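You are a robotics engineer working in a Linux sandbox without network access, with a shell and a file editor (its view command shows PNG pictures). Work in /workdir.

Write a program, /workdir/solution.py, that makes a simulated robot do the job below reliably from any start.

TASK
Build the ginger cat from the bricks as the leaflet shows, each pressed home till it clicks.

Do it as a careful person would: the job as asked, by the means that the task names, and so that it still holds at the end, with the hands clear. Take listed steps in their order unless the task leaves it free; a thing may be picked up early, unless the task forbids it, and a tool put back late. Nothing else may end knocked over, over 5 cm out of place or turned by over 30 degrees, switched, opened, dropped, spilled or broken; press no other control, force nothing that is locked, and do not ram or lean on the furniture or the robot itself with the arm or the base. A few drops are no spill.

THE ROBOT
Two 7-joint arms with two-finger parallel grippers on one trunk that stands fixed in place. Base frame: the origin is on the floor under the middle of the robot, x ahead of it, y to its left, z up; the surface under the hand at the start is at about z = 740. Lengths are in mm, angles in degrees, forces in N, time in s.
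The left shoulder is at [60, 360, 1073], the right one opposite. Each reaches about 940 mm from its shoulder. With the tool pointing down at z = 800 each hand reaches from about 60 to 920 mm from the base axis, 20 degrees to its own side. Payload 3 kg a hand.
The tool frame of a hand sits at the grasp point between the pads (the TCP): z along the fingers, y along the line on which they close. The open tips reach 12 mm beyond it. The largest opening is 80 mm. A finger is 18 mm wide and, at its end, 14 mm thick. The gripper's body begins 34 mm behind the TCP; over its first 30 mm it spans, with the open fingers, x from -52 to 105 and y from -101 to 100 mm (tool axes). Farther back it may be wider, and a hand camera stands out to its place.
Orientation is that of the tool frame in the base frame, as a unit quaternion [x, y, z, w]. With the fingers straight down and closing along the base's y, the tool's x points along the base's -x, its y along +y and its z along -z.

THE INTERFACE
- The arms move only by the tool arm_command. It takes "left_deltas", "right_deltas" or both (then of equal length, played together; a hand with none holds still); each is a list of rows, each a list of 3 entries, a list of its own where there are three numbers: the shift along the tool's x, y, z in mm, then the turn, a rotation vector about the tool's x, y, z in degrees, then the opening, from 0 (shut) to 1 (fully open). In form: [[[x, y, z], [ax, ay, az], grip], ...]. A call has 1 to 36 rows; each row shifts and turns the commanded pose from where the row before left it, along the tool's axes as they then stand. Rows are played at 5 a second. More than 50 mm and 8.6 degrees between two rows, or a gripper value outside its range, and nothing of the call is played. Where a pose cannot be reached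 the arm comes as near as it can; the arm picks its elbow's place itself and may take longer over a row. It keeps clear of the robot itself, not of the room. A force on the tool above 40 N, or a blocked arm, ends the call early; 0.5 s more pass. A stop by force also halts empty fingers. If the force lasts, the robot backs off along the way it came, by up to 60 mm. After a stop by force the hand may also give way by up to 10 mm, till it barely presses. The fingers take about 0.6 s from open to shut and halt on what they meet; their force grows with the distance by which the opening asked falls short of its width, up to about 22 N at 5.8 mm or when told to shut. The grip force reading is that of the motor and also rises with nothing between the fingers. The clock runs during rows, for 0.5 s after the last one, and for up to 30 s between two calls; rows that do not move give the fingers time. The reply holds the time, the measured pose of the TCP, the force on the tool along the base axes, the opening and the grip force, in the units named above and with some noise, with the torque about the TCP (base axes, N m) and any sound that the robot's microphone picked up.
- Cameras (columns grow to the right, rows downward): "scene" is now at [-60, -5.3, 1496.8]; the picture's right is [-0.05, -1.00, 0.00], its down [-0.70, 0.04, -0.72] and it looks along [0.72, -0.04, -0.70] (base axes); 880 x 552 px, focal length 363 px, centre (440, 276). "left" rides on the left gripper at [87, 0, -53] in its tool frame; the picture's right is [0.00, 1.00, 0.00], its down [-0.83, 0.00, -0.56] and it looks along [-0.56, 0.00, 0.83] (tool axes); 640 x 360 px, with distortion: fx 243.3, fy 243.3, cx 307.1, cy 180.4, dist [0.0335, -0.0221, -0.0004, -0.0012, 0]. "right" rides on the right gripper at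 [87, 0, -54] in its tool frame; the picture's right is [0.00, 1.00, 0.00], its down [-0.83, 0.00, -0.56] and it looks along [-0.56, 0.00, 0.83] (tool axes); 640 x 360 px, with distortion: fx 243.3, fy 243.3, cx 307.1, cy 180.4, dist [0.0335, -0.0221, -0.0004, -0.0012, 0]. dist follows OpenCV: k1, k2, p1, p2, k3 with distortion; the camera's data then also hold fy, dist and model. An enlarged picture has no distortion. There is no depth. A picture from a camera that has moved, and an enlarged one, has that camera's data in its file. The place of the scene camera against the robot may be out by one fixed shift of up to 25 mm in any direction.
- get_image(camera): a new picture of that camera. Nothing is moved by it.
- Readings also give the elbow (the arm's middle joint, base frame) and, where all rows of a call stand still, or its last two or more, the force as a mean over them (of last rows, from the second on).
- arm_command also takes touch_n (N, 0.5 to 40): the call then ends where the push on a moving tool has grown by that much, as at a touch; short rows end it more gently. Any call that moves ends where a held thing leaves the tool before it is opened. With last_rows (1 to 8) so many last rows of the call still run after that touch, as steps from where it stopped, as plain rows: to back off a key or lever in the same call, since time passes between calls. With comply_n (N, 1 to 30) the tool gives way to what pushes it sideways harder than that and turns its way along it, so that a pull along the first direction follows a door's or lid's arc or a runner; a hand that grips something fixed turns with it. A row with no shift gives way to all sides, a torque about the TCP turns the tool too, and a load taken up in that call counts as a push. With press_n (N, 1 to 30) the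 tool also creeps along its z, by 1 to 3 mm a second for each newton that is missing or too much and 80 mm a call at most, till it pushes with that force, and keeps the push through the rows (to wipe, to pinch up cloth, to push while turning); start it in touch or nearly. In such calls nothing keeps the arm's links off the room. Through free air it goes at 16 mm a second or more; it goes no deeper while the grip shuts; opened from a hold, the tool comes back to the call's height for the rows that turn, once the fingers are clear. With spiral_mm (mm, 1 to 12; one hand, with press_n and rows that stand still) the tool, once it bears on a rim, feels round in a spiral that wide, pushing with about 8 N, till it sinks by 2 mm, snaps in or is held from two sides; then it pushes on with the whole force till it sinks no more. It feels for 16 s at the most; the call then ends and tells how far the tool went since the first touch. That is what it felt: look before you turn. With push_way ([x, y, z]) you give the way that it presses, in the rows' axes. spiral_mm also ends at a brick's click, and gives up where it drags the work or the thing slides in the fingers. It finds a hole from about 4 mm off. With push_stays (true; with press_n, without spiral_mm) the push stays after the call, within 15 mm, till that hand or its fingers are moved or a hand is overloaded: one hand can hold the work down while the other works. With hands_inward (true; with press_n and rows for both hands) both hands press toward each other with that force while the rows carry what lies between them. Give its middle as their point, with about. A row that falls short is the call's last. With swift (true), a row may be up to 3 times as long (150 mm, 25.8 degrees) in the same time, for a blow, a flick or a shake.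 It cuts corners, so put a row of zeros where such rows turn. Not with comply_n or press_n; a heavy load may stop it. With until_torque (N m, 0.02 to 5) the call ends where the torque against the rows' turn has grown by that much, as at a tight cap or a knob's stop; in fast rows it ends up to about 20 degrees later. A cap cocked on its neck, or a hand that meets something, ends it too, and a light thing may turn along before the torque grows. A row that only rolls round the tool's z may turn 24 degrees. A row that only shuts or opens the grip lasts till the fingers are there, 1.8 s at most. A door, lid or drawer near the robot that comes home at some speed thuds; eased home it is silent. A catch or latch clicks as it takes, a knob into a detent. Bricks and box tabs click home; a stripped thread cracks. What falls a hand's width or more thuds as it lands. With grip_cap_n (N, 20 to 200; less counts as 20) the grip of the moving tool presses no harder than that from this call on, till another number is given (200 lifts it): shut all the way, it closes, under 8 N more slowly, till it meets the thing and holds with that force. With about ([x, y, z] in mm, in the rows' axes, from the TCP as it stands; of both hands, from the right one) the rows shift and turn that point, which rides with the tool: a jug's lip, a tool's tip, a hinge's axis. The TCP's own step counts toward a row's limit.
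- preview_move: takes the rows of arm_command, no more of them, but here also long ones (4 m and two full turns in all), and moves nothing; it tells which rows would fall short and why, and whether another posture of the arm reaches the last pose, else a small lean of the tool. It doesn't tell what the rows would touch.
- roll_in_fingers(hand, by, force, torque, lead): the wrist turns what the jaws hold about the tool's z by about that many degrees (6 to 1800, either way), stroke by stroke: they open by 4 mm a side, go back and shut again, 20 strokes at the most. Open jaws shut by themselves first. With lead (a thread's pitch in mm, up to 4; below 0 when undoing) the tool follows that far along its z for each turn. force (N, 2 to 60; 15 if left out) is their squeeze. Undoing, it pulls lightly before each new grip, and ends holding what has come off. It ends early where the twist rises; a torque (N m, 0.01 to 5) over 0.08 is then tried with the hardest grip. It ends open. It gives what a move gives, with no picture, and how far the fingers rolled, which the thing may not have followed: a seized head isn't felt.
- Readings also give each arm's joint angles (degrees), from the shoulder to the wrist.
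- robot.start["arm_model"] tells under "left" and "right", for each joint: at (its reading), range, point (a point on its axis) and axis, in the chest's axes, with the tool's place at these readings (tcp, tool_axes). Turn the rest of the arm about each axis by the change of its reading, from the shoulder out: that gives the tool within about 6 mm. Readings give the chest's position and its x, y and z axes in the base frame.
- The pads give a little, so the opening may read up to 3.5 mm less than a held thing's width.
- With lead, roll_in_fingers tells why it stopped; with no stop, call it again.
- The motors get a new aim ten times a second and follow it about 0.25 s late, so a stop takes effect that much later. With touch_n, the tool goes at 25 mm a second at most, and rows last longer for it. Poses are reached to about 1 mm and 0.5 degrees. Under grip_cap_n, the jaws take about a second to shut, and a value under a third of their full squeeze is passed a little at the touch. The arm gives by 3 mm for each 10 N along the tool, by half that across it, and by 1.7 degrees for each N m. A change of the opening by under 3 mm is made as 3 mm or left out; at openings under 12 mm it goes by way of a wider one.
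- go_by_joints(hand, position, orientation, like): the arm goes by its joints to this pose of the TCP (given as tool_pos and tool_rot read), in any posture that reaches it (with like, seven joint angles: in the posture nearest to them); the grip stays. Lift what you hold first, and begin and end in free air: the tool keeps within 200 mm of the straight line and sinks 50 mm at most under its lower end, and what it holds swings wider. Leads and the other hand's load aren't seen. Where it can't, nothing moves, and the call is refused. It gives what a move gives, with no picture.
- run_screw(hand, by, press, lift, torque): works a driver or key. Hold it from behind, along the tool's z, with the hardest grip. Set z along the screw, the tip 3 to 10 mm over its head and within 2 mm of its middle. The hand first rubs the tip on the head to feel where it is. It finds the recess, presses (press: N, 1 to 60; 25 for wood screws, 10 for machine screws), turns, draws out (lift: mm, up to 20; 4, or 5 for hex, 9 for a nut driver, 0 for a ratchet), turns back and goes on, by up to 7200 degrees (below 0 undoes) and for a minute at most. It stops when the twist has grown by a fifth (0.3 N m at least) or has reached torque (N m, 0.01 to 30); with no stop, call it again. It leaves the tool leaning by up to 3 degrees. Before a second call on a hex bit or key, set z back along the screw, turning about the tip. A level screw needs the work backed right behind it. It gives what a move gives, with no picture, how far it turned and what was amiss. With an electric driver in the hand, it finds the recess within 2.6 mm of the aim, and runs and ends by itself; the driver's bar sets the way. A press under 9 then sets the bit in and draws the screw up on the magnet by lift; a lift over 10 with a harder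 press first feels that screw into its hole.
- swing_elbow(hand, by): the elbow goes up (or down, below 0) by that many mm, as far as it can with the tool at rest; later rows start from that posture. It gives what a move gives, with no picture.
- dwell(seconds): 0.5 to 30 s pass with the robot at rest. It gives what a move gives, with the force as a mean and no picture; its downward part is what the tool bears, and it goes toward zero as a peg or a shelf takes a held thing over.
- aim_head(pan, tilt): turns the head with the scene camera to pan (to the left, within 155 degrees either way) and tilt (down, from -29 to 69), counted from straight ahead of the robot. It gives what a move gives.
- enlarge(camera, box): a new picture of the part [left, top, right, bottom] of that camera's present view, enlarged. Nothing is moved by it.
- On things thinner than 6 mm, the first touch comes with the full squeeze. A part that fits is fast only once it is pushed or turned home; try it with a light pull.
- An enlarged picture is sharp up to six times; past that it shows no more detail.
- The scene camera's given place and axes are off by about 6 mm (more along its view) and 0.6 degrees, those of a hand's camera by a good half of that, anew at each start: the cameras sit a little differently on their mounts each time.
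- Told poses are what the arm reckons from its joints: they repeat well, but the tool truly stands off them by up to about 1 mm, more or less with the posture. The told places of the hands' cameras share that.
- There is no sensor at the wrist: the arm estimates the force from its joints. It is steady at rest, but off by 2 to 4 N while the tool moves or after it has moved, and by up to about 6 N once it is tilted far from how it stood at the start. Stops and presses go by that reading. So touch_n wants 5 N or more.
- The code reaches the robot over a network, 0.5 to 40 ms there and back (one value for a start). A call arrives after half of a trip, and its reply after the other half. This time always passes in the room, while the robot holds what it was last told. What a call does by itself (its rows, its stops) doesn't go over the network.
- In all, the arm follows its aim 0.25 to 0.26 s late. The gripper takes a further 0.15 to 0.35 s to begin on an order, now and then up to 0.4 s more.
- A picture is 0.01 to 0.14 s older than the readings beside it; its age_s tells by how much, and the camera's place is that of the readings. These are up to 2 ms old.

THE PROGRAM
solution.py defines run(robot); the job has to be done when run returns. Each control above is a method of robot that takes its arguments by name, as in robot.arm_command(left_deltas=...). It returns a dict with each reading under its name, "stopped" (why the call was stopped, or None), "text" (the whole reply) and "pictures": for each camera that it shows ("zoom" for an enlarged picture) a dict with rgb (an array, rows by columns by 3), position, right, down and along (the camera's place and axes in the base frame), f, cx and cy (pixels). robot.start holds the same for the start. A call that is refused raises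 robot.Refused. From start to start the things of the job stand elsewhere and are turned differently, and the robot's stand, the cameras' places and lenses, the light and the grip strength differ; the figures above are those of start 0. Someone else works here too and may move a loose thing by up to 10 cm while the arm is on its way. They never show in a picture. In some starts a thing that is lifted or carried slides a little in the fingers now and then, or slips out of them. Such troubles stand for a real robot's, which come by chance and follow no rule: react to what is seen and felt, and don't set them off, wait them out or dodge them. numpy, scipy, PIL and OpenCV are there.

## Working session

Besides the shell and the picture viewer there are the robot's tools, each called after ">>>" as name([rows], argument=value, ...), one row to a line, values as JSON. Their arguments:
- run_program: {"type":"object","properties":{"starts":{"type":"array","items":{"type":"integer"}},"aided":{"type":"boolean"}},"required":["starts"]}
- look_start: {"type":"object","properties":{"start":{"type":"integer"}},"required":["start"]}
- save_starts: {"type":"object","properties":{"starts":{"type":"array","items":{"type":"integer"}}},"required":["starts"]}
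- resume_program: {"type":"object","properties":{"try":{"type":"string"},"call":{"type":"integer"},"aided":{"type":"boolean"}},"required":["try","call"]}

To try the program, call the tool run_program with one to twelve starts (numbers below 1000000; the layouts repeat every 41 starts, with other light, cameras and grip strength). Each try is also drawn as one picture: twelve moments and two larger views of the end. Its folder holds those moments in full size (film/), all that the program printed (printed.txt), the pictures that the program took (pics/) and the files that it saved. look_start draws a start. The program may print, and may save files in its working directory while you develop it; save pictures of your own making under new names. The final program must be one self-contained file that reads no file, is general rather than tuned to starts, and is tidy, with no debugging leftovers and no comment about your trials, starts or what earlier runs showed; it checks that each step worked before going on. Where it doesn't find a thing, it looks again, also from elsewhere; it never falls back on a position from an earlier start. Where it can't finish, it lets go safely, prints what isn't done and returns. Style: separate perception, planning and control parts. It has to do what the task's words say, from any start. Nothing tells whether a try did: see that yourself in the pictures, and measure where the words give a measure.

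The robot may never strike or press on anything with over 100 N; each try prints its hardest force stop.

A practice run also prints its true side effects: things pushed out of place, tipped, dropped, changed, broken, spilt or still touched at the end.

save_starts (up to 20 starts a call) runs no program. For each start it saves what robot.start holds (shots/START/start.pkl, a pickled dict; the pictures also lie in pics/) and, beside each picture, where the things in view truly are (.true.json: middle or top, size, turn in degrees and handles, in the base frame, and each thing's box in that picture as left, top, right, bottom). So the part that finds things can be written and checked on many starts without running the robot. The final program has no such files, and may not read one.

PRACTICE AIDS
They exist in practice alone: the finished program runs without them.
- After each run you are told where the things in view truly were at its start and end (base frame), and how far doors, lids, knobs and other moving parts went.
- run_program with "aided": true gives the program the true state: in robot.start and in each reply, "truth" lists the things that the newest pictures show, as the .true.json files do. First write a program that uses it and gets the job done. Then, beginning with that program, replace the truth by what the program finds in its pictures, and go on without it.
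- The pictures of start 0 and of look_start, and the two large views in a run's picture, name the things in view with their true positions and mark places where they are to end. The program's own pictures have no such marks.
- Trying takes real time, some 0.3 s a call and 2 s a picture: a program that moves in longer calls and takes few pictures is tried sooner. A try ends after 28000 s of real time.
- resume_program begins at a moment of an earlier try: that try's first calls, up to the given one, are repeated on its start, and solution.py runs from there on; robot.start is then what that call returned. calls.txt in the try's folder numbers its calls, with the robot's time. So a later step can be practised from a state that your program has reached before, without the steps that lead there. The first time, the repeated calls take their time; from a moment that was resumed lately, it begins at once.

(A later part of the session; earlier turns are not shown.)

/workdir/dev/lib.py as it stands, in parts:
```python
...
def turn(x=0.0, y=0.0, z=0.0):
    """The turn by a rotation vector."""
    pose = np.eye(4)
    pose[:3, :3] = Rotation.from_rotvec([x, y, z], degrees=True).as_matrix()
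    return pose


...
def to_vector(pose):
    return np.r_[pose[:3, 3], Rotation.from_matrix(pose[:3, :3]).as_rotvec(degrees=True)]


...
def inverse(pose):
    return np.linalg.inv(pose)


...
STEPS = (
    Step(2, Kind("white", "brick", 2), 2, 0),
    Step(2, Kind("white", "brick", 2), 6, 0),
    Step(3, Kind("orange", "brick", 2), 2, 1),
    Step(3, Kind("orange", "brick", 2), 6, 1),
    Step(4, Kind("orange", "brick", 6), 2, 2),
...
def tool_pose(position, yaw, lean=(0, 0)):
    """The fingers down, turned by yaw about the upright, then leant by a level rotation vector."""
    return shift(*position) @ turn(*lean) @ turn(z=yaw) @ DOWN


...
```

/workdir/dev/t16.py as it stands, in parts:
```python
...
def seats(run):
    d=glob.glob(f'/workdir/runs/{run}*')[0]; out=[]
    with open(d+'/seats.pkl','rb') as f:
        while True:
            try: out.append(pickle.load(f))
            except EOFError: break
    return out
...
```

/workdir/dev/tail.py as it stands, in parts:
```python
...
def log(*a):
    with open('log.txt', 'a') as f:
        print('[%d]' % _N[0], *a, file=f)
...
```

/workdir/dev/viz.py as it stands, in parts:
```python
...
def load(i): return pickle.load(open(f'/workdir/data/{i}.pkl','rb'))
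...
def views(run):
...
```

```bash
cd /workdir; awk '/^\[(15[5-9]|16[0-5]|28[89]|29[0-9]|300)\]/' runs/018_start3/log.txt | sed -E 's/ +/ /g' | cut -c1-170; python3 - <<'EOF'
import pickle,sys,numpy as np
sys.path.insert(0,'dev')
from lib import *
np.set_printoptions(precision=1,suppress=True,linewidth=200)
for s in (41,1,2,3):
    L=[]
    with open(f'runs/018_start{s}/seats.pkl','rb') as f:
        while True:
            try: L.append(pickle.load(f))
            except EOFError: break
    last={}
    for e in L: last[e['step']]=e['base']
    b0=L[1]['base']
    print(s,' '.join(f"{k}:({(v-b0)[0,3]:.0f},{(v-b0)[1,3]:.0f})" for k,v in last.items()))
EOF
```

```text
[155] read_hold slid [-0.62 0.37 -0.29 0.14 -0.09 -0.01] sup 0.76 shown 0.89
[155] seat hold [-0.62 -0.37 19.19 0.01 -0.09 -0.14] base moved [ 0.07 0.09 -0.13 0. 0. -0.07] rel [ 0.07 -70.23 11.79 -0.22 -0.16 0.11]
[156] cmd r 7 t315 [ 675.5 -142. 834.9 75.46 0. 0. ] F [-2.8, 0.1, -0.3] o 30.7 33.8 
[156] err [-0.65 -0.12 -0.11] [ 0.14 0.09 -0.1 ]
[157] read_hold slid [ 0.18 -0.08 0.09 -0.04 0.06 -0.12] sup 0.78 shown 0.94
[157] seat hold [-0.44 -0.29 19.09 0.14 -0.04 -0.1 ] base moved [ 0.09 -0.17 0.19 -0. -0. 0.1 ] rel [ 1.06 -0.92 12.09 0.1 -0.03 -0.07]
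[157] seat step5 white 2x2 brick [-0.44 -0.29 19.09 0.14 -0.04 -0.1 ]
[158] cmd r 28 t321 [ 675.2 -142.1 825.9 75.46 0. 0. ] F [-2.6, -0.7, 2.9] o 30.7 33.8 
[158] err [-0.26 -0.09 0.98] [0.1 0.04 0.12]
[159] cmd r 8 t323 [ 674.9 -142.1 823. 75.46 -0.04 -0.32] F [-0.6, 0.12, 13.18] o 30.7 34.0 click
[159] err [1.9 0.76 6.79] [ 0.43 -0.05 0.12]
[160] cmd r 4 t325 [ 674.8 -142.2 823.1 75.46 -0.02 -0.16] F [-2.1, -0.6, 0.9] o 30.7 34.1 
[160] err [-0.1 -0.1 0.4] [-0.16 0.02 0. ]
[160] press -> 2.8999999999999773
[161] cmd r 3 t326 [ 674.8 -142.1 823.1 75.46 -0.02 -0.16] F [-2.05, -0.41, 0.62] o 42.9 0.2 
[161] err [-0.11 -0.05 0.4 ] [-0.13 -0.03 0.02]
[162] cmd r 5 t328 [ 674.7 -142. 867.7 75.46 -0.02 -0.16] F [0.2, -0.8, -0.3] o 42.9 0.0 
[162] err [-0.21 0.05 -0. ] [-0.13 -0.03 0.02]
[163] rise_on_seat -> -0.09898572078043344
[163] CHECKPOINT advance 6
[164] cmd r 7 t330 [ 810.9 -280.2 828.3 102.5 0.09 -0.07] F [-1.2, -1.0, -0.2] o 42.9 0.0 
[164] err [-0.17 -0.36 -0.6 ] [ 0.09 -0.07 -0. ]
[165] look_at_piece -> <brown 2x2 brick [ 811.29 -279.52 740. 12.85 0. -0. ] 0.80>
[165] add <add <brown 2x2 brick [ 811.29 -279.52 740. 12.85 0. -0. ] 0.80> <grasp right [ 811.29 -279.52 758.9 102.85 -0. -0. ] open 44 cost 1.1> end None>
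[288] cmd r 3 t576 [724.8 11.7 794.4 103.65 -0.09 0.07] F [0.1, -0.2, -0.5] o 42.9 0.1 
[288] err [ 0.58 -0.22 -0.5 ] [-0.09 0.07 0.12]
[289] cmd r 10 t578 [724.1 11.3 758. 103.65 -0.09 0.07] F [0.3, 0.9, 0.7] o 42.9 0.0 {'touch_n': 9.0} 
[289] err [-0.12 -0.62 -0.9 ] [-0.09 0.07 0.12]
[290] cmd r 3 t580 [724.1 11.4 758.3 103.65 -0.09 0.07] F [0.55, 0.67, 0.53] o 31.0 34.2 
[290] err [-0.06 -0.54 -0.62] [-0.05 0.02 0.1 ]
[291] cmd r 18 t584 [ 597.8 -131.4 879.2 75.62 0.16 -0.02] F [0.2, -0.8, 0.8] o 31.0 34.4 
[291] err [ 0.6 -0.68 -0.29] [-0.02 -0.16 -0.25]
[292] read_hold slid [-1.85 0.34 -0.04 -0.1 -0.14 -0.26] sup 0.78 shown 0.91
[292] seat hold [-1.85 -0.34 18.94 0.26 -0.14 0.1 ] base moved [ 0.06 0.28 -0.08 0. 0. -0.07] rel [ -0.96 -69.42 11.58 -0.08 0.07 0.01]
[293] cmd r 7 t586 [ 664.2 -151. 879.3 75.62 0.16 -0.02] F [-1.2, 1.0, -0.2] o 31.0 34.4 
[293] err [-0.11 -0.75 -0.13] [-0.12 -0.03 -0.05]
[294] read_hold slid [ 0.36 0. 0.17 0.13 -0.13 -0.06] sup 0.76 shown 0.94
[294] seat hold [-1.48 -0.35 18.77 0.32 -0.27 -0.04] base moved [-0.16 0.14 -0.21 0. -0. 0.07] rel [ 1.46 0.02 12.26 0.07 -0.06 -0.08]
[294] seat step12 orange 2x2 brick [-1.48 -0.35 18.77 0.32 -0.27 -0.04]
[295] cmd r 28 t592 [ 664.6 -149.6 870.4 75.62 0.14 -0.18] F [-1.3, -0.6, 4.0] o 31.0 34.2 
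[295] err [0.63 0.48 1.55] [0.18 0.09 0.08]
[296] cmd r 8 t594 [ 664.2 -149.6 867.3 75.62 0.33 -0.61] F [0.1, 0.54, 12.77] o 31.0 34.1 click
[296] err [2.49 1.27 6.47] [ 0.57 -0.2 0.05]
[297] cmd r 4 t596 [ 664.4 -149.6 867.3 75.62 0.33 -0.61] F [-1.2, 0.1, 2.6] o 31.0 34.3 
[297] err [0.2 0. 0.3] [ 0. -0. 0.]
[297] press -> 3.1000000000000227
[298] cmd r 3 t597 [ 664.4 -149.8 866.4 75.62 0.33 -0.61] F [-0.88, -0.13, 1.11] o 42.9 0.0 
[298] err [ 0.2 -0.19 -0.59] [-0.03 0. -0.05]
[299] cmd r 5 t599 [ 664. -149.4 911.7 75.46 0.33 -0.61] F [0.0, -0.6, -1.8] o 42.9 0.0 
[299] err [-0.2 0.21 -0.29] [-0.03 0. 0.11]
[300] rise_on_seat -> -0.10784669082727305
[300] CHECKPOINT advance 13
41 0:(0,0) 1:(0,-1) 2:(-1,-2) 3:(-1,-2) 4:(-2,-2) 5:(-2,-1) 6:(-2,-2) 7:(-3,-2) 8:(-3,-2) 9:(-3,-2) 10:(-3,-2) 11:(-3,-2) 12:(-3,-3) 13:(-3,-4) 14:(-3,-5) 15:(-3,-6) 16:(-3,-7) 17:(-3,-8) 18:(-4,-7) 19:(-5,-6)
1 0:(-1,0) 1:(-1,-1) 2:(-1,-1) 3:(-4,-1) 4:(-5,-1) 5:(-6,-1) 6:(-7,-2) 7:(-8,-4) 8:(-8,-4) 9:(-9,-5) 10:(-9,-5) 11:(-10,-5) 12:(-10,-6) 13:(-8,-6) 14:(-9,-6) 15:(-9,-8) 16:(-10,-9) 17:(-10,-9) 18:(-10,-9) 19:(-10,-10)
2 0:(0,0) 1:(-0,1) 2:(-2,2) 3:(-2,3) 4:(-3,6) 5:(-3,7) 6:(-4,8) 7:(-4,7) 8:(-4,7) 9:(-5,7) 10:(-5,7) 11:(-6,8) 12:(-7,8) 13:(-7,8) 14:(-8,7) 15:(-22,26) 16:(-22,27) 17:(-21,27) 18:(-21,29)
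3 0:(-1,-0) 1:(-2,-1) 2:(-5,0) 3:(-6,-1) 4:(-8,-0) 5:(-8,-0) 6:(-10,-1) 7:(-12,-3) 8:(-13,-4) 9:(-15,-4) 10:(-15,-5) 11:(-19,-5) 12:(-20,-7) 13:(-20,-8) 14:(-21,-9) 15:(-22,-9) 16:(-24,-10) 17:(-25,-11) 18:(-26,-11) 19:(-27,-11)
```

```bash
cd /workdir; cat dev/viz.py; awk -F'[][]' '$2>=385 && $2<=500' runs/018_start2/log.txt | grep -v -E ' err|read_hold' | sed -E 's/ +/ /g' | cut -c1-150 | grep -v -E "o (42|27|43|28)\.[0-9] 0\.[0-9]" | head -120
```

```text
import cv2, numpy as np, pickle
from lib import *
np.set_printoptions(precision=2, suppress=True, linewidth=200)
def draw(view, items, z=2):
    im=cv2.resize(view.rgb.astype(np.uint8),None,fx=z,fy=z,interpolation=cv2.INTER_CUBIC)
    for model,pose,*label in items:
        F=EdgeFitter(view,model,pose)
        for u in view.project(apply(pose,model.points[F.index])):
            cv2.circle(im,tuple(np.round(((u+0.5)*z-0.5)*16).astype(int)),12,(0,255,255),-1,cv2.LINE_AA,4)
        if label:
            u=view.project(pose[:3,3])*z; cv2.putText(im,label[0],(int(u[0])-40,int(u[1])+30),0,0.45,(0,0,255),1,cv2.LINE_AA)
    return im
def save(ims,cols,path='/tmp/m.png'):
    h=max(i.shape[0] for i in ims); w=max(i.shape[1] for i in ims)
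    W=np.zeros((h*((len(ims)+cols-1)//cols),w*cols,3),np.uint8)
    for k,i in enumerate(ims): W[k//cols*h:k//cols*h+i.shape[0],k%cols*w:k%cols*w+i.shape[1]]=i
    cv2.imwrite(path,W[...,::-1])
def load(i): return pickle.load(open(f'/workdir/data/{i}.pkl','rb'))
import json
from PIL import Image
def loadpic(stem):
    p=json.load(open(stem+'.json')); p['rgb']=np.array(Image.open(stem+'.png').convert('RGB')); return p
def tool_pose(r,h):
    P=shift(*r[h+'_tool_pos']); P[:3,:3]=Rotation.from_quat(r[h+'_tool_rot']).as_matrix(); return P
def wire(im,view,solids,z=2,col=(255,0,255)):
    for s in solids:
        for a,b,_,_ in s.edges():
            u=((view.project(np.array([a,b]))+0.5)*z-0.5).clip(-5000,5000)
            cv2.line(im,tuple(np.round(u[0]).astype(int)),tuple(np.round(u[1]).astype(int)),col,1,cv2.LINE_AA)
    return im

def cat_corners(pose,count): return [k.bounds.moved(pose@s).corners for k,s in cat_parts(count)]
import glob
def views(run):
    d=glob.glob(f'/workdir/runs/{run}*')[0]; recs=[]
    with open(d+'/views.pkl','rb') as f:
        while True:
            try: recs.append(pickle.load(f))
            except EOFError: break
    files=sorted(glob.glob(d+'/pics/*zoom.png'),key=lambda p:int(p.split('/')[-1].split('_')[0]))
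    out={}
    for r,f in zip(recs,files):
        r['stem']=f[:-4]; out[r['n']]=r
    return out
def getview(r):
    v=View(loadpic(r['stem']),r['corr']); v.tool=r['tool']
    if v.tool is not None: v.blockers=[s.moved(v.tool) for s in finger_solids(r['gap'])]
    return v
[385] rise_on_seat -> -0.0938629732887648
[385] CHECKPOINT advance 15
[387] look_at_piece -> <green 1x2 brick [576.34 150.61 740. 16.2 0. -0. ] 0.85>
[387] add <add <green 1x2 brick [576.34 150.61 740. 16.2 0. -0. ] 0.85> <grasp right [572.98 149.63 758.9 16.2 0. -0. ] open 44 cost 1.1> end None>
[390] cmd r 3 t763 [573. 149.6 759. 15.98 0.34 0.05] F [-0.58, 1.09, 1.82] o 31.0 21.0 
[391] cmd r 18 t767 [ 677.9 -149.9 879.8 94.78 -0.16 -0.01] F [-0.5, 2.3, 1.6] o 31.0 21.1 
[392] seat hold [-4.16 0.85 19.26 -0.12 -0.37 -0.14] base moved [-0.03 0.42 -0.32 0. -0. 0.3 ] rel [ 1.88 -71.64 11.87 0.27 -0.67 -0.43]
[393] cmd r 8 t769 [ 749.5 -144.4 879.5 94.78 0.32 0.18] F [-0.4, 0.5, 0.1] o 31.0 20.8 
[394] seat hold [-3.63 0.83 19. -0.19 -0.5 -0.34] base moved [ 0.14 0. 0.03 0. -0. 0.04] rel [ 3.27 0.06 11.98 0.3 -0.25 -0.4 ]
[394] seat step15 green 1x2 brick [-3.63 0.83 19. -0.19 -0.5 -0.34]
[395] cmd r 28 t776 [ 749. -139.8 871.8 95.11 0.46 0.51] F [1.5, 0.4, 4.2] o 31.0 20.9 
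[396] cmd r 6 t777 [ 748.9 -140.2 871.7 94.94 0.63 0.35] F [1.54, 0.33, 12.47] o 31.0 20.7 
[397] cmd r 4 t779 [ 748.8 -140.1 871.8 94.94 0.55 0.43] F [0.6, 0.4, 1.2] o 31.0 21.3 
[397] press -> 0.09999999999990905
[398] cmd r 5 t780 [ 749.8 -142.8 880.1 94.94 0.63 0.35] F [0.4, 1.1, 1.1] o 31.0 20.6 
[399] seat hold [-3.51 0.84 18.95 -0.19 -0.51 -0.35] base moved [-1.21 -0.92 0.11 0. 0. -0.03] rel [ 2.83 1.43 12.29 0.09 0.04 0.03]
[400] cmd r 28 t786 [ 748.2 -139.6 871.6 95.11 0.63 0.35] F [-1.9, 2.9, 4.7] o 31.0 21.1 
[401] cmd r 7 t788 [ 747.9 -139.8 871.5 94.94 0.8 0.2 ] F [0.22, 2.03, 14.37] o 31.0 20.9 
[402] cmd r 4 t790 [ 748. -139.6 871.7 95.11 0.63 0.35] F [-0.9, 2.2, 1.6] o 31.0 20.7 
[402] press -> 0.10000000000002274
[403] cmd r 5 t791 [ 748.7 -141.6 880. 94.94 0.72 0.27] F [-2.1, 1.8, 0.7] o 31.0 20.1 
[404] seat hold [-3.52 0.82 18.97 -0.19 -0.56 -0.37] base moved [-1.42 -0.83 -0.07 0. 0. -0.02] rel [ 3.11 1.63 12.24 0.23 0.12 0.05]
[405] cmd r 28 t798 [ 746.8 -138.1 871.6 95.11 0.79 0.36] F [-2.0, 0.4, 4.3] o 31.0 21.5 
[406] cmd r 7 t800 [ 746.4 -138.3 871.5 94.94 0.97 0.04] F [0.46, 0.01, 15.37] o 31.0 21.1 
[407] cmd r 4 t801 [ 746.3 -138.2 871.6 95.11 0.88 0.28] F [-1.1, 0.4, 0.8] o 31.0 21.2 
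[407] press -> 0.10000000000002274
[408] cmd r 5 t802 [ 748.2 -140.3 879.4 94.94 0.62 0.68] F [-1.0, 0.2, -0.7] o 31.0 21.0 
[409] seat hold [-3.5 0.87 18.95 -0.06 -0.68 -0.27] base moved [-2.03 -2.4 0.08 0. -0. -0.2 ] rel [ 3.21 3.49 11.66 -0.21 -0.08 0.1 ]
[410] cmd r 28 t809 [ 743.9 -136.4 871.4 94.94 0.63 0.51] F [-0.4, 0.0, 3.6] o 31.0 20.8 
[411] cmd r 8 t811 [ 743.7 -136.7 871.3 94.94 0.89 0.12] F [0.69, 0.29, 14.7] o 31.0 20.9 pop
[412] cmd r 4 t812 [ 743.8 -136.6 871.3 94.94 0.89 0.12] F [0.4, 0.3, 2.1] o 31.0 20.8 
[412] press -> 0.10000000000002274
[413] cmd r 5 t814 [ 744.9 -138.5 879.7 94.94 0.89 0.12] F [-1.0, 0.7, -0.7] o 31.0 21.0 
[414] seat hold [-3.57 0.87 18.98 -0.04 -0.61 -0.27] base moved [-1.75 -1.02 0.02 0. -0. 0.04] rel [ 3.15 1.05 11.89 0.23 0.23 0.03]
[414] TROUBLE the green 1x2 brick does not go on its studs
[414] recover None
[414] empty_hand
[415] cmd r 3 t815 [ 745. -138.5 879.8 94.94 0.89 0.12] F [-0.99, 0.84, -0.74] o 31.0 21.5 
[415] set_down <carry <green 1x2 brick [ 744.66 -134.72 860.96 -85.06 -0.89 -0.04] 0.00> <grasp right [ 745. -138.5 879.8 94.94 0.89 0.12] open 44 cos
[416] cmd r 11 t818 [ 741.3 -212.2 790.7 95.11 0.23 0.25] F [-1.5, 1.5, 1.8] o 31.0 20.9 
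[417] cmd r 9 t820 [ 740.8 -212.3 758.9 94.94 -0.16 -0.01] F [0.2, 1.2, 0.1] o 31.0 20.5 {'touch_n': 6.0} 
[418] cmd r 3 t821 [ 740.8 -212.2 759.1 94.94 0.01 -0.16] F [0.19, 1.24, 0.12] o 44.1 0.0 
[419] cmd r 6 t823 [ 740.6 -212.4 829. 94.94 -0. 0. ] F [-0.1, 0.8, 0.3] o 44.1 0.1 
[419] seek [ 740.75 -208.83 740.3 ]
[420] cmd r 13 t826 [ 662.5 -225.6 850.5 12.52 -0.09 -0.24] F [-0.8, 1.2, 0.7] o 80.0 0.2 
[422] cmd r 12 t829 [ 469.7 -519.8 1000.2 0.11 0.23 0.11] F [-0.1, 0.9, 1.6] o 80.0 0.0 
[423] follow_base scene [ 0. 0. 0. -0. -0. -0.]
[430] survey 5 leaflet [ 983.07 -229.13 740. 2.11 -0. -0. ] 
[430] CHECKPOINT advance 15
[432] look_at_piece -> <green 1x2 brick [ 740.43 -208.36 740. 95.34 0. -0. ] 0.86>
[432] add <add <green 1x2 brick [ 740.43 -208.36 740. 95.34 0. -0. ] 0.86> <grasp right [ 740.76 -211.84 758.9 95.34 0. -0. ] open 44 cost 0.9> end No
[435] cmd r 3 t841 [ 741. -212.5 759.1 95.27 0.15 0.17] F [-0.85, 1.36, 1.48] o 31.0 21.0 
[436] cmd r 15 t845 [ 673.8 -144.1 879.4 94.78 -0. 0. ] F [-0.5, 0.6, 1.5] o 31.0 21.3 
[437] seat hold [-4.38 0.86 19.48 -0.11 -0.48 -0.13] base moved [-0.22 0.47 -0.49 0. -0. -0.08] rel [ 2.27 -70.16 11.35 0.22 -0.49 -0.09]
[438] cmd r 8 t847 [ 744.3 -138.8 879.4 94.78 0.64 0.19] F [-1.4, 1.0, 0.1] o 31.0 20.8 
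[439] seat hold [-3.86 0.84 19.25 -0.14 -0.81 -0.33] base moved [-0.14 -0.32 0.42 0. -0. 0.06] rel [ 3.02 0.54 11.42 0.3 -0.27 -0.06]
[439] seat step15 green 1x2 brick [-3.86 0.84 19.25 -0.14 -0.81 -0.33]
[440] cmd r 28 t854 [ 743.1 -134.1 871.8 94.78 0.73 0.11] F [-1.2, 1.5, 5.5] o 31.0 21.5 
[441] cmd r 5 t855 [ 743. -134.2 871.8 94.78 0.81 0.03] F [-0.75, 1.07, 11.89] o 31.0 21.4 
[442] cmd r 4 t856 [ 743.1 -134. 871.9 94.78 0.56 0.1 ] F [-0.9, 0.5, 2.1] o 31.0 20.7 
[442] press -> 0.0
[443] cmd r 5 t858 [ 744.2 -136.8 880.3 94.78 0.56 0.1 ] F [-0.6, 0.2, 2.1] o 31.0 21.0 
[444] seat hold [-3.74 0.8 19.24 -0.21 -0.93 -0.42] base moved [-1.78 -0.68 0.17 0. -0. -0.11] rel [ 3.41 1.76 12.4 0.41 -0.37 0.09]
[445] cmd r 28 t864 [ 742. -132.3 871.8 94.78 0.79 0.52] F [-0.3, 0.5, 4.0] o 31.0 21.0 
[446] cmd r 7 t866 [ 742. -132.6 871.6 94.78 1.04 0.29] F [-0.61, -0.69, 14.11] o 31.0 21.2 
[447] cmd r 4 t867 [ 742. -132.5 871.8 94.78 0.96 0.36] F [0.4, -0.1, 1.3] o 31.0 20.9 
[447] press -> 0.1999999999999318
[448] cmd r 5 t869 [ 743.5 -134.5 880.3 94.78 1.04 0.29] F [-0.2, -0.3, 1.1] o 31.0 20.9 
[449] seat hold [-3.94 0.81 19.36 -0.14 -1.05 -0.39] base moved [-2.41 -1.66 -0.12 0. -0. 0.12] rel [ 3.26 2.49 12.34 0.24 -0.09 -0.11]
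[450] cmd r 28 t875 [ 740.6 -130.6 871.6 94.78 1.04 0.45] F [-1.1, 1.2, 3.7] o 31.0 21.6 
[451] cmd r 8 t877 [ 740.2 -130.9 871.4 94.78 1.3 0.05] F [1.42, 0.63, 16.63] o 31.0 21.2 
[452] cmd r 4 t878 [ 740.3 -130.7 871.7 94.78 1.14 -0.11] F [0.3, 0.8, 4.7] o 31.0 20.8 
[452] press -> 0.20000000000004547
[453] cmd r 5 t880 [ 741.4 -132.6 880.5 94.78 1.04 0.45] F [0.8, 0.1, 2.1] o 31.0 21.5 
[454] seat hold [-3.82 0.89 19.24 -0.03 -1.01 -0.26] base moved [-2.68 -2.42 -0.19 0. -0. -0.3 ] rel [ 3.89 3.25 12.46 -0.01 0.03 0.1 ]
[455] cmd r 28 t886 [ 737.7 -127.9 871.7 94.94 1.2 0.46] F [-2.1, 1.0, 5.6] o 31.0 21.1 
[456] cmd r 7 t888 [ 737.7 -128. 871.6 94.78 1.28 0.38] F [-1.73, -0.09, 15.1] o 31.0 20.8 
[457] cmd r 4 t890 [ 737.6 -127.7 871.8 94.78 1.04 0.45] F [-0.8, 0.2, 1.8] o 31.0 21.2 
[457] press -> 0.10000000000002274
[458] cmd r 5 t891 [ 738.4 -130.6 880.5 94.78 1.04 0.45] F [-0.4, -0.8, 0.3] o 31.0 20.8 
[459] seat hold [-3.86 0.83 19.3 -0.03 -1.04 -0.32] base moved [-3.27 -1.29 0.2 0. -0. 0.15] rel [ 4.38 1.79 12.42 0.08 0.01 -0.04]
[459] TROUBLE the green 1x2 brick does not go on its studs
[459] recover None
[459] empty_hand
[460] cmd r 3 t892 [ 738.4 -130.6 880.3 94.78 1.04 0.45] F [-0.53, -0.87, 0.19] o 31.0 21.2 
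[460] set_down <carry <green 1x2 brick [ 737.96 -126.77 861.47 -85.22 -1.07 -0.36] 0.00> <grasp right [ 738.4 -130.6 880.3 94.78 1.04 0.45] open 44 co
[461] cmd r 10 t895 [ 741.7 -211.8 791.5 94.94 0.01 -0.16] F [-0.5, 0.7, 0.8] o 31.0 20.7 
[462] cmd r 9 t897 [ 741.4 -213. 759.7 94.94 0.01 -0.16] F [-0.1, 0.7, 1.4] o 31.0 20.9 {'touch_n': 6.0} 
[463] cmd r 3 t899 [ 741.5 -213. 759.8 94.46 0.08 -0.08] F [-0.06, 0.83, 1.32] o 44.1 0.0 
[464] cmd r 6 t900 [ 741. -211.9 829.6 94.46 0.08 -0.08] F [-1.6, -0.2, 0.6] o 44.1 0.0 
[464] seek [ 740.75 -208.83 740.3 ]
[465] cmd r 13 t904 [ 662.8 -226. 850.1 12.74 -0.1 -0.13] F [0.1, 1.4, 0.6] o 80.0 0.1 
[467] cmd r 12 t907 [ 469.6 -519.7 1000.4 0.11 -0. 0.11] F [1.1, 0.1, 0.3] o 80.0 0.0 
[468] follow_base scene [-0. 0. 0. 0. -0. 0.]
[475] survey 5 leaflet [ 983.06 -229.13 740. 2.11 -0. -0. ] 
[475] CHECKPOINT advance 15
[477] look_at_piece -> <green 1x2 brick [ 740.98 -208.53 740. 94.7 0. -0. ] 0.86>
[477] add <add <green 1x2 brick [ 740.98 -208.53 740. 94.7 0. -0. ] 0.86> <grasp right [ 741.27 -212.01 758.9 94.7 0. -0. ] open 44 cost 0.9> end None
[480] cmd r 3 t920 [ 741.9 -212.1 759.1 94.62 -0.25 0.07] F [-0.33, -0.51, -0.13] o 31.0 21.6 
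[481] cmd r 15 t924 [ 667. -133.5 880.1 94.62 -0.25 0.07] F [-1.3, 0.2, 0.7] o 31.0 21.0 
[482] seat hold [-3.75 0.89 19.24 -0.01 -0.29 -0.08] base moved [ 0.06 -0.11 0.1 0. -0. 0.02] rel [ 1.99 -69.85 11.89 0.03 -0.49 -0.16]
[483] cmd r 8 t926 [ 736.8 -128.4 880.1 94.78 0.33 -0.15] F [-1.3, 0.8, 0.4] o 31.0 21.3 
[484] seat hold [-3.17 0.86 18.99 -0.05 -0.49 -0.25] base moved [ 0.06 0.1 -0.29 0. -0. 0. ] rel [ 3.28 0.41 12.15 0.53 -0.23 -0.04]
[484] seat step15 green 1x2 brick [-3.17 0.86 18.99 -0.05 -0.49 -0.25]
[485] cmd r 28 t932 [ 736.4 -124.7 871.5 94.78 0.64 0.19] F [-0.2, 1.2, 4.4] o 31.0 20.7 
[486] cmd r 6 t934 [ 736.4 -124.9 871.4 94.94 0.89 0.12] F [-0.97, 0.18, 12.47] o 31.0 20.6 
[487] cmd r 4 t935 [ 736.5 -124.7 871.6 94.94 0.81 0.03] F [0.0, 0.1, 1.5] o 31.0 20.9 
[487] press -> 0.10000000000002274
[488] cmd r 5 t937 [ 737.4 -127.1 880. 94.78 0.89 0.12] F [-1.3, 0.0, 0.2] o 31.0 21.0 
[489] seat hold [-3.22 0.87 19.04 -0.02 -0.51 -0.25] base moved [-2. -1.72 0.07 0. -0. -0.19] rel [ 4.19 2.64 12.1 0.32 0.29 0.15]
[490] cmd r 28 t943 [ 734.6 -124.2 870.4 94.94 0.8 0.2 ] F [-1.0, 0.3, 1.7] o 31.0 21.3 
[491] cmd r 8 t945 [ 733. -123.6 867.4 94.78 1.06 -0.2 ] F [0.26, 1.72, 10.19] o 31.0 21.1 click
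[492] cmd r 3 t946 [ 732.8 -123.5 867.5 94.78 1.06 -0.2 ] F [-0.4, 1.4, 2.5] o 31.0 21.1 
[492] press -> 3.0
[495] rise_on_seat -> None
[495] CHECKPOINT advance 16
[498] look_at_piece -> <white 1x2 brick [675.01 147.21 740. 2.32 0. -0. ] 0.80>
[498] carry <carry <white 1x2 brick [675.01 147.21 740. 2.32 0. -0. ] 0.80> <grasp left [675.01 147.21 753.6 -87.68 -0. -0. ] open 28 cost 1.6> end [6
```

```bash
cd /workdir; cat > dev/err.py <<'EOF'
import pickle,sys,re,glob,numpy as np
sys.path.insert(0,'/workdir/dev')
from lib import *
from viz import views
np.set_printoptions(precision=1,suppress=True,linewidth=200,sign=' ',floatmode='fixed')
def loadall(p):
    L=[]
    with open(p,'rb') as f:
        while True:
            try: L.append(pickle.load(f))
            except EOFError: return L
for run in sys.argv[1:]:
    d=glob.glob(f'/workdir/runs/{run}*')[0]; S=loadall(d+'/seats.pkl'); V=loadall(d+'/views.pkl')
    cmds={}
    for l in open(d+'/log.txt'):
        m=re.match(r'\[(\d+)\]\s+cmd r (\d+) t\d+ \[([^]]*)\] F \[([^]]*)\](.*)',l)
        if m: cmds[int(m[1])]=(int(m[2]),np.array(m[3].split(),float),np.array(m[4].split(','),float),m[5])
    print(run)
    for s in S:
        n=s['n']
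        if n+1 not in cmds or cmds[n+1][0]<20: continue
        st=STEPS[s['step']]; k=n+1; click=False
        while k+1 in cmds and k<n+8 and cmds[k][0]!=4 and not (cmds[k][0]==3): click|='click' in cmds[k][3]; k+=1
        T=lambda k: tool_pose(cmds[k][1][:3],cmds[k][1][3],cmds[k][1][4:])
        after=[v for v in V if v['n']>k][1]['base']
        seat=s['base']@st.seat@turn(z=st.yaw); seat2=after@st.seat@turn(z=st.yaw); H=s['hold']@turn(z=st.yaw)
        print('%2d'%s['step'],'*' if click else ' ','rub',to_vector(inverse(seat)@T(n+1)@H)[:3],'F%.1f'%cmds[n+1][2][2],'end',to_vector(inverse(seat)@T(k)@H)[:3],'base',to_vector(inverse(seat)@seat2)[[0,1,2,5]],'vis',to_vector(inverse(seat2)@T(k)@H)[[0,1,2,5]] if click else '')
EOF
python3 dev/err.py 018_start3 018_start2 018_start41 018_start1
```

```text
018_start3
 0   rub [-0.4 -0.5  4.0] F4.0 end [-0.1 -0.8  3.8] base [ 0.4 -0.8 -0.1 -0.1] vis 
 0 * rub [ 0.4 -1.2  3.0] F3.4 end [ 0.3 -1.0  0.1] base [ 1.1 -1.4  0.1 -0.0] vis [-0.8  0.4 -0.0 -0.2]
 1 * rub [ 0.1 -0.8  3.3] F3.7 end [ 0.2 -1.2  0.2] base [ 0.7 -1.4  0.0 -0.0] vis [-0.5  0.3  0.1 -0.1]
 2   rub [-0.5 -0.9  3.5] F3.9 end [-0.4 -0.9  3.5] base [-0.5 -0.5 -0.2 -0.1] vis 
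 2   rub [ 0.0 -1.2  3.7] F4.5 end [-0.1 -0.8  3.7] base [-1.0 -0.4 -0.1 -0.2] vis 
 2 * rub [ 0.3 -1.2  3.0] F3.2 end [ 0.4 -1.1 -0.1] base [ 1.0 -1.2 -0.1 -0.1] vis [-0.6  0.0 -0.1 -0.2]
 3 * rub [ 0.0 -0.7  3.1] F4.1 end [ 0.4 -1.0 -0.1] base [ 0.3 -1.4  0.2  0.2] vis [ 0.1  0.4 -0.3  0.0]
 4 * rub [-0.3 -0.2  3.5] F4.4 end [-0.1 -0.4  0.3] base [ 0.1 -0.5  0.3 -0.1] vis [-0.1  0.1  0.0  0.1]
 5 * rub [ 0.6 -0.8  2.8] F2.9 end [ 0.8 -1.1 -0.0] base [ 1.0 -1.3 -0.2 -0.1] vis [-0.2  0.2  0.1 -0.0]
 6 * rub [ 0.3 -1.7  2.8] F2.8 end [ 0.6 -1.7 -0.3] base [ 1.2 -1.6 -0.1  0.1] vis [-0.6 -0.1 -0.2 -0.2]
 7 * rub [ 0.2 -0.0  3.0] F3.0 end [ 1.0 -0.7  0.0] base [ 1.6 -0.7 -0.4 -0.2] vis [-0.6 -0.0  0.4 -0.1]
 8 * rub [ 0.2 -0.7  2.9] F3.8 end [ 0.3 -0.8 -0.4] base [ 0.9 -0.9  0.1  0.3] vis [-0.6  0.0 -0.4 -0.1]
 9 * rub [-0.0 -0.7  3.4] F4.1 end [ 0.0 -0.6  0.4] base [ 0.4  0.2 -0.1 -0.2] vis [-0.4 -0.9  0.4  0.2]
10 * rub [-0.1 -1.6  3.5] F3.5 end [ 0.6 -2.3  0.3] base [ 0.3 -2.1  0.1  0.1] vis [ 0.2 -0.2  0.2 -0.0]
11   rub [ 0.2 -0.7  3.3] F3.1 end [ 0.2 -0.8  3.1] base [ 0.5 -0.8 -0.0  0.1] vis 
11   rub [ 0.5  0.1  3.2] F2.6 end [ 0.5  0.0  3.2] base [-0.2 -0.5  0.3 -0.0] vis 
11 * rub [ 0.7 -0.2  2.0] F-0.7 end [ 0.9 -0.4 -1.1] base [ 2.3 -0.3 -0.5 -0.0] vis [-1.4 -0.0 -0.6  0.0]
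12 * rub [-0.2 -0.0  3.3] F4.0 end [-0.2 -0.1  0.3] base [-0.0  0.4  0.3 -0.1] vis [-0.2 -0.5 -0.0 -0.0]
13 * rub [-0.1 -0.9  2.6] F2.9 end [ 0.5 -1.4 -0.3] base [ 1.3 -1.5 -0.2  0.1] vis [-0.8  0.1 -0.1  0.0]
14 * rub [-0.4 -1.1  2.5] F2.2 end [-0.1 -1.5 -0.3] base [ 0.8 -1.1 -0.3  0.0] vis [-0.8 -0.4 -0.0  0.0]
15 * rub [ 0.2 -1.0  2.4] F3.7 end [ 0.6 -1.1 -0.2] base [ 0.8 -1.0 -0.1 -0.0] vis [-0.2 -0.0 -0.1  0.2]
16 * rub [ 0.2 -0.9  2.5] F4.2 end [ 0.2 -1.3 -0.5] base [ 1.3 -1.1  0.1  0.1] vis [-1.1 -0.2 -0.6 -0.1]
17 * rub [ 0.0 -0.4  4.0] F4.2 end [ 0.3 -0.5  0.3] base [ 0.3 -0.7  0.7  0.2] vis [-0.0  0.2 -0.4 -0.3]
18 * rub [-0.0 -0.9  3.8] F3.1 end [-0.4 -1.1  0.5] base [ 0.0 -0.8  0.2  0.0] vis [-0.4 -0.3  0.3 -0.1]Traceback (most recent call last):
  File "/workdir/dev/err.py", line 25, in <module>
    after=[v for v in V if v['n']>k][1]['base']
          ~~~~~~~~~~~~~~~~~~~~~~~~~~^^^
IndexError: list index out of range
```

```bash
cd /workdir; sed -i "s/after=\[v for v in V if v\['n'\]>k\]\[1\]\['base'\]/after=([v for v in V if v['n']>k][1:] or V[-1:])[0]['base']/" dev/err.py; python3 dev/err.py 018_start2 018_start41 018_start1
```

```text
018_start2
 0 * rub [-0.2 -0.9  3.0] F3.8 end [-0.5 -0.9  0.1] base [-0.9 -0.2 -0.3  0.1] vis [ 0.4 -0.7  0.4 -0.1]
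 1 * rub [-0.3 -0.8  3.2] F4.9 end [-0.2 -0.8  0.2] base [-0.9 -0.3  0.1 -0.1] vis [ 0.6 -0.5  0.1 -0.1]
 2   rub [-0.7 -0.5  4.3] F5.3 end [-0.7 -0.4  4.3] base [-0.2  0.0 -0.1  0.0] vis 
 2   rub [-0.2 -0.2  4.1] F5.5 end [-0.3 -0.2  4.1] base [-0.0 -0.3  0.0 -0.1] vis 
 2   rub [-0.4 -0.0  4.1] F5.1 end [-0.5  0.0  3.9] base [-0.6 -0.5  0.1  0.1] vis 
 2 * rub [ 0.0 -1.3  2.7] F3.8 end [-0.0 -1.1 -0.2] base [-0.3 -0.5 -0.1  0.2] vis [ 0.3 -0.6 -0.0 -0.2]
 3 * rub [-0.1 -1.1  3.0] F3.2 end [-0.1 -1.1  0.2] base [-0.7  0.4 -0.1  0.0] vis [ 0.6 -1.6  0.3 -0.2]
 4   rub [-0.7  0.0  4.9] F7.6 end [-0.2  0.2 12.2] base [-0.1 -0.7 -0.1 -0.1] vis 
 4   rub [-0.5 -0.1  4.9] F5.9 end [-0.5  0.3  4.4] base [ 0.0  0.3  0.5  0.1] vis 
 4   rub [-1.0 -0.6  4.3] F6.8 end [-1.0 -0.5  4.1] base [-0.3 -0.2 -0.1  0.0] vis 
 4   rub [-0.7 -0.5  4.5] F6.6 end [-0.6 -0.2  4.3] base [-1.9 -0.9 -0.4 -0.1] vis 
 4 * rub [-0.6 -0.7  4.0] F5.0 end [-0.5 -1.0  0.9] base [-1.2  0.0  0.4  0.2] vis [ 0.7 -1.0  0.5 -0.1]
 5 * rub [ 0.1 -1.3  3.2] F4.0 end [ 0.2 -1.9  0.4] base [-0.2 -0.7 -0.1  0.4] vis [ 0.5 -1.3  0.6 -0.2]
 6 * rub [ 0.3 -0.6  3.1] F4.0 end [ 0.3 -0.8  0.2] base [-0.3  0.4  0.0 -0.2] vis [ 0.5 -1.2  0.2 -0.1]
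 7 * rub [ 0.3 -1.0  2.6] F2.7 end [ 0.0 -1.2 -0.6] base [-0.2 -0.4 -0.1  0.1] vis [ 0.2 -0.8 -0.5  0.2]
 8 * rub [-0.5 -0.1  3.3] F3.7 end [ 0.5 -0.8 -0.0] base [-0.1  0.2 -0.0 -0.1] vis [ 0.6 -1.0  0.0  0.0]
 9 * rub [ 0.7 -0.9  2.9] F3.0 end [ 0.7 -1.1 -0.4] base [ 0.4 -0.4 -0.2  0.0] vis [ 0.3 -0.7 -0.1  0.4]
10 * rub [-0.0 -0.9  3.3] F4.0 end [-0.3 -1.1  0.2] base [-0.6  0.2 -0.3 -0.0] vis [ 0.3 -1.3  0.4  0.1]
11 * rub [ 0.0  0.0  2.3] F3.5 end [ 0.5 -1.4 -0.8] base [ 0.9 -0.2 -0.5  0.2] vis [-0.4 -1.2 -0.3 -0.1]
12   rub [-0.3 -0.6  4.1] F5.0 end [-0.8 -0.6  4.1] base [-0.4 -0.6  0.1 -0.1] vis 
12   rub [-0.1 -0.6  3.7] F4.7 end [-0.1 -0.6  3.6] base [-0.8 -0.6 -0.1 -0.1] vis 
12 * rub [ 0.1 -0.6  3.0] F3.4 end [ 0.4 -1.2 -0.1] base [-0.1  0.6  0.0  0.1] vis [ 0.6 -1.8 -0.1 -0.1]
13 * rub [ 0.4 -0.8  2.2] F0.3 end [ 0.2 -1.6 -1.1] base [ 0.0 -0.4 -0.7  0.6] vis [ 0.2 -1.3 -0.4 -0.3]
14 * rub [-0.2 -0.5  2.6] F4.0 end [-0.5 -0.9 -0.4] base [-0.9 -0.1 -0.3  0.0] vis [ 0.4 -0.9 -0.1  0.2]
15   rub [-1.1 -0.7  4.0] F4.2 end [-0.8 -0.9  4.0] base [-1.2 -0.9  0.1 -0.0] vis 
15   rub [-0.1 -0.5  3.7] F4.7 end [-0.1 -0.7  3.8] base [-1.4 -0.8 -0.1 -0.0] vis 
15   rub [-0.3 -0.9  3.8] F4.3 end [-0.3 -1.3  3.8] base [-2.0 -2.6  0.1 -0.2] vis 
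15   rub [-0.2 -1.1  3.5] F3.6 end [-0.1 -1.1  3.4] base [-1.8 -1.0  0.0  0.0] vis 
15   rub [-0.8 -0.7  3.7] F5.5 end [-0.9 -0.7  3.8] base [-1.8 -0.8  0.2 -0.1] vis 
15   rub [-0.8 -0.9  3.5] F4.0 end [-0.7 -0.9  3.6] base [-2.4 -1.5 -0.1  0.1] vis 
15   rub [-0.5 -0.6  3.4] F3.7 end [-0.5 -0.7  3.5] base [-2.7 -2.7 -0.2 -0.3] vis 
15   rub [-0.7 -0.6  3.8] F5.6 end [-0.9 -0.7  3.9] base [-3.3 -1.1  0.2  0.1] vis 
15   rub [-0.0 -0.4  3.8] F4.4 end [-0.1 -0.3  3.9] base [-2.0 -1.9  0.1 -0.2] vis 
15 * rub [ 1.2 -0.3  2.6] F1.7 end [ 0.3 -1.9 -0.3] base [-1.3  0.4 -0.1 -0.2] vis [ 1.6 -2.2 -0.2  0.3]
16 * rub [ 0.1 -1.0  2.3] F4.5 end [ 0.5 -1.2 -0.3] base [ 0.2  0.1  0.0  0.7] vis [ 0.3 -1.3 -0.3 -0.5]
17 * rub [-0.7 -0.4  4.4] F6.1 end [-0.3 -0.4  3.3] base [-1.0 -0.3  0.0 -0.0] vis [ 0.8 -0.1  3.3 -0.0]
018_start41
 0 * rub [ 0.6 -0.6  3.2] F4.1 end [ 0.7 -1.5 -0.2] base [ 1.3  0.4 -0.1  0.1] vis [-0.7 -1.9 -0.0  0.1]
 1 * rub [-0.2 -0.6  3.1] F4.5 end [ 0.3 -1.2  0.0] base [ 0.6 -0.4 -0.3  0.3] vis [-0.3 -0.8  0.4 -0.2]
 2   rub [-0.2 -0.1  4.1] F4.2 end [-0.1  0.0  4.0] base [-0.4 -0.0  0.0 -0.0] vis 
 2   rub [ 0.4 -0.2  4.0] F4.9 end [ 0.4  0.2  4.0] base [ 0.7  0.3 -0.1  0.0] vis 
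 2   rub [ 0.4 -0.2  3.9] F5.1 end [ 0.4 -0.1  3.8] base [ 0.3 -0.0 -0.0  0.0] vis 
 2   rub [-0.2 -0.7  4.1] F5.3 end [-0.1 -0.3  4.1] base [-0.0 -0.5  0.0 -0.1] vis 
 2 * rub [-0.1 -1.3  3.0] F3.6 end [-0.3 -1.1 -0.2] base [ 0.2 -0.0 -0.5 -0.3] vis [-0.4 -1.0  0.3  0.1]
 3   rub [-1.1 -0.6  4.2] F5.5 end [-1.1 -0.7  3.9] base [-0.6 -0.4 -0.0 -0.1] vis 
 3 * rub [-0.8 -1.1  3.2] F3.2 end [-0.5 -1.6  0.1] base [-0.4 -0.7 -0.1  0.3] vis [-0.2 -0.9  0.2 -0.0]
 4 * rub [-0.3 -0.7  3.7] F3.0 end [-0.4 -0.9  0.5] base [-0.7  0.0 -0.1  0.2] vis [ 0.3 -0.9  0.6  0.0]
 5 * rub [-0.2 -0.4  3.2] F1.3 end [ 0.2 -1.2 -0.0] base [ 0.7 -0.0 -0.4  0.1] vis [-0.5 -1.2  0.4  0.1]
 6 * rub [-0.1 -0.9  3.4] F2.8 end [-0.3 -1.2  0.4] base [ 0.4 -0.3  0.1 -0.2] vis [-0.7 -1.0  0.3  0.1]
 7 * rub [-0.6 -1.1  3.2] F0.7 end [-0.3 -1.3  0.0] base [ 0.0 -0.1 -0.4  0.1] vis [-0.3 -1.2  0.4  0.1]
 8 * rub [-0.5 -1.0  3.4] F3.2 end [-0.3 -1.6  0.2] base [ 0.3 -0.4 -0.3  0.4] vis [-0.6 -1.2  0.5 -0.1]
 9 * rub [-0.3 -0.9  3.2] F2.3 end [-0.0 -1.1  0.2] base [ 0.3  0.1 -0.6  0.3] vis [-0.3 -1.2  0.8 -0.0]
10 * rub [-0.4 -0.6  3.3] F3.0 end [-0.4 -0.7  0.1] base [-0.5  0.6 -0.7 -0.1] vis [ 0.1 -1.3  0.8 -0.0]
11   rub [ 0.2 -0.3  3.6] F5.6 end [ 0.0 -0.2  3.6] base [ 0.2  0.0 -0.1  0.1] vis 
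11 * rub [ 0.1 -0.8  2.3] F2.4 end [ 0.8 -1.0 -0.4] base [ 1.7  0.1 -0.2  0.1] vis [-0.8 -1.1 -0.2  0.1]
12 * rub [-0.5 -0.7  3.5] F6.3 end [-0.3 -1.2  0.5] base [-0.1  0.4 -0.3 -0.0] vis [-0.1 -1.7  0.7 -0.0]
13 * rub [ 0.5 -0.1  2.4] F-0.2 end [ 0.6 -1.3 -0.5] base [ 1.8 -0.2  0.4 -0.0] vis [-1.2 -1.1 -0.9  0.1]
14 * rub [-0.1 -0.8  3.2] F4.0 end [-0.1 -1.0  0.5] base [-0.1  0.2 -0.4 -0.0] vis [ 0.0 -1.2  0.9  0.0]
15 * rub [ 0.2 -0.2  2.6] F0.8 end [ 0.3 -0.6 -0.4] base [ 0.9  0.8 -0.5  0.1] vis [-0.6 -1.3  0.1 -0.3]
16 * rub [ 0.4 -0.7  1.9] F1.8 end [ 0.5 -1.0 -1.1] base [ 2.2  0.4  0.4 -0.2] vis [-1.7 -1.4 -1.5  0.7]
17   rub [-0.9 -0.3  5.0] F6.0 end [-0.4  0.2 11.9] base [-0.2 -1.0  0.1  0.0] vis 
17 * rub [-0.7 -1.2  3.9] F4.3 end [-0.3 -1.6  0.1] base [-0.4 -0.2 -0.0  0.3] vis [ 0.1 -1.4  0.1 -0.0]
18 * rub [-0.1 -1.3  3.9] F4.6 end [ 0.2 -1.6  1.0] base [-0.0  0.1 -0.5  0.1] vis [ 0.2 -1.7  1.5  0.0]
19   rub [-0.8 -0.3  3.7] F4.0 end [-0.8 -0.3  3.7] base [-1.1 -1.0 -0.9 -0.0] vis 
19   rub [-0.4 -0.6  4.6] F3.7 end [  2.3   0.4  11.4] base [-0.9 -0.7  0.5  0.1] vis 
19 * rub [-0.4 -0.5  3.3] F3.9 end [-0.1 -0.7  0.1] base [-0.0  0.0  0.0  0.0] vis [-0.1 -0.7  0.1  0.1]
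018_start1
 0   rub [-0.2 -0.6  4.2] F3.3 end [-0.1 -0.4  4.2] base [-0.3 -1.0 -0.0 -0.0] vis 
 0 * rub [ 0.4 -0.5  3.0] F3.2 end [ 0.8 -1.0 -0.0] base [ 1.3  0.4  0.1 -0.1] vis [-0.5 -1.4 -0.1  0.0]
 1 * rub [-0.8 -0.4  3.5] F4.5 end [-0.8 -0.9  0.4] base [-0.6 -0.4  0.4 -0.1] vis [-0.1 -0.4 -0.0  0.1]
 2 * rub [ 0.2 -1.0  2.8] F3.9 end [ 0.7 -2.0 -0.5] base [ 0.2 -3.1 -0.4 -0.1] vis [ 0.6  1.1 -0.0 -0.1]
 3 * rub [-0.1 -1.1  3.0] F2.3 end [-0.3 -0.9 -0.1] base [ 0.0 -0.9  0.0  0.3] vis [-0.4 -0.0 -0.2  0.0]
 4 * rub [-0.3 -1.2  3.5] F3.9 end [-0.0 -1.5 -0.7] base [-0.3 -1.0 -0.2 -0.4] vis [ 0.3 -0.5 -0.5  0.3]
 5 * rub [ 0.1 -0.6  3.3] F2.8 end [ 0.7 -1.8 -0.1] base [ 1.0 -1.7 -0.2 -0.3] vis [-0.3 -0.2  0.1  0.2]
 6 * rub [-0.2  0.0  2.6] F3.9 end [ 0.4 -1.1 -0.3] base [ 1.6 -0.4  0.3 -0.1] vis [-1.1 -0.7 -0.6  0.0]
 7 * rub [-0.0 -1.5  2.9] F4.0 end [-0.1 -1.5  0.0] base [ 0.5 -0.8 -0.3  0.1] vis [-0.6 -0.7  0.3  0.2]
 8 * rub [-0.4 -0.8  2.9] F3.3 end [-0.3 -1.2  0.0] base [ 0.1 -0.4 -0.3  0.2] vis [-0.5 -0.8  0.3 -0.0]
 9 * rub [-0.4 -0.8  3.1] F3.8 end [-0.1 -1.4 -0.2] base [-0.1 -0.7 -0.3 -0.1] vis [ 0.1 -0.7  0.1  0.1]
10 * rub [-0.4 -0.5  3.4] F5.1 end [-0.2 -1.0  0.2] base [-0.7 -0.1 -0.2 -0.3] vis [ 0.5 -0.9  0.3  0.1]
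11 * rub [ 0.1 -0.5  2.4] F4.5 end [ 0.4 -1.0 -0.6] base [ 1.1 -0.3 -0.3 -0.0] vis [-0.8 -0.7 -0.3  0.0]
12 * rub [-0.8 -0.1  3.6] F5.1 end [-1.0  0.0  0.6] base [-1.0  1.3  0.1  0.0] vis [ 0.0 -1.3  0.6 -0.1]
13 * rub [ 0.3 -0.7  2.4] F3.5 end [ 0.3 -1.2 -0.4] base [ 0.6 -0.4 -0.1  0.4] vis [-0.3 -0.8 -0.3  0.1]
14   rub [-0.1 -1.6  2.3] F3.1 end [ 0.2 -1.8 -0.6] base [ 1.7 -0.6 -0.5  0.0] vis 
15 * rub [ 0.5 -0.5  2.6] F0.6 end [-0.1 -1.5 -0.7] base [ 0.1 -0.3 -0.5 -0.1] vis [-0.2 -1.2 -0.2 -0.1]
16 * rub [-0.2 -1.0  2.5] F4.5 end [ 0.2 -1.4 -0.3] base [ 0.0 -0.3 -0.5  0.2] vis [ 0.2 -1.2  0.2 -0.3]
17 * rub [ 0.1 -0.6  4.3] F4.8 end [-0.0 -1.2  1.0] base [-0.0 -0.1  0.6 -0.4] vis [-0.0 -1.2  0.4 -0.0]
18   rub [-0.5 -0.7  3.6] F4.2 end [ 0.1 -1.4  0.9] base [ 0.1 -0.7 -0.2  0.2] vis 
19 * rub [-0.3 -1.6  3.0] F2.4 end [-0.4 -2.3 -0.2] base [-0.0  0.0  0.0  0.0] vis [-0.4 -2.3 -0.2  0.1]
```

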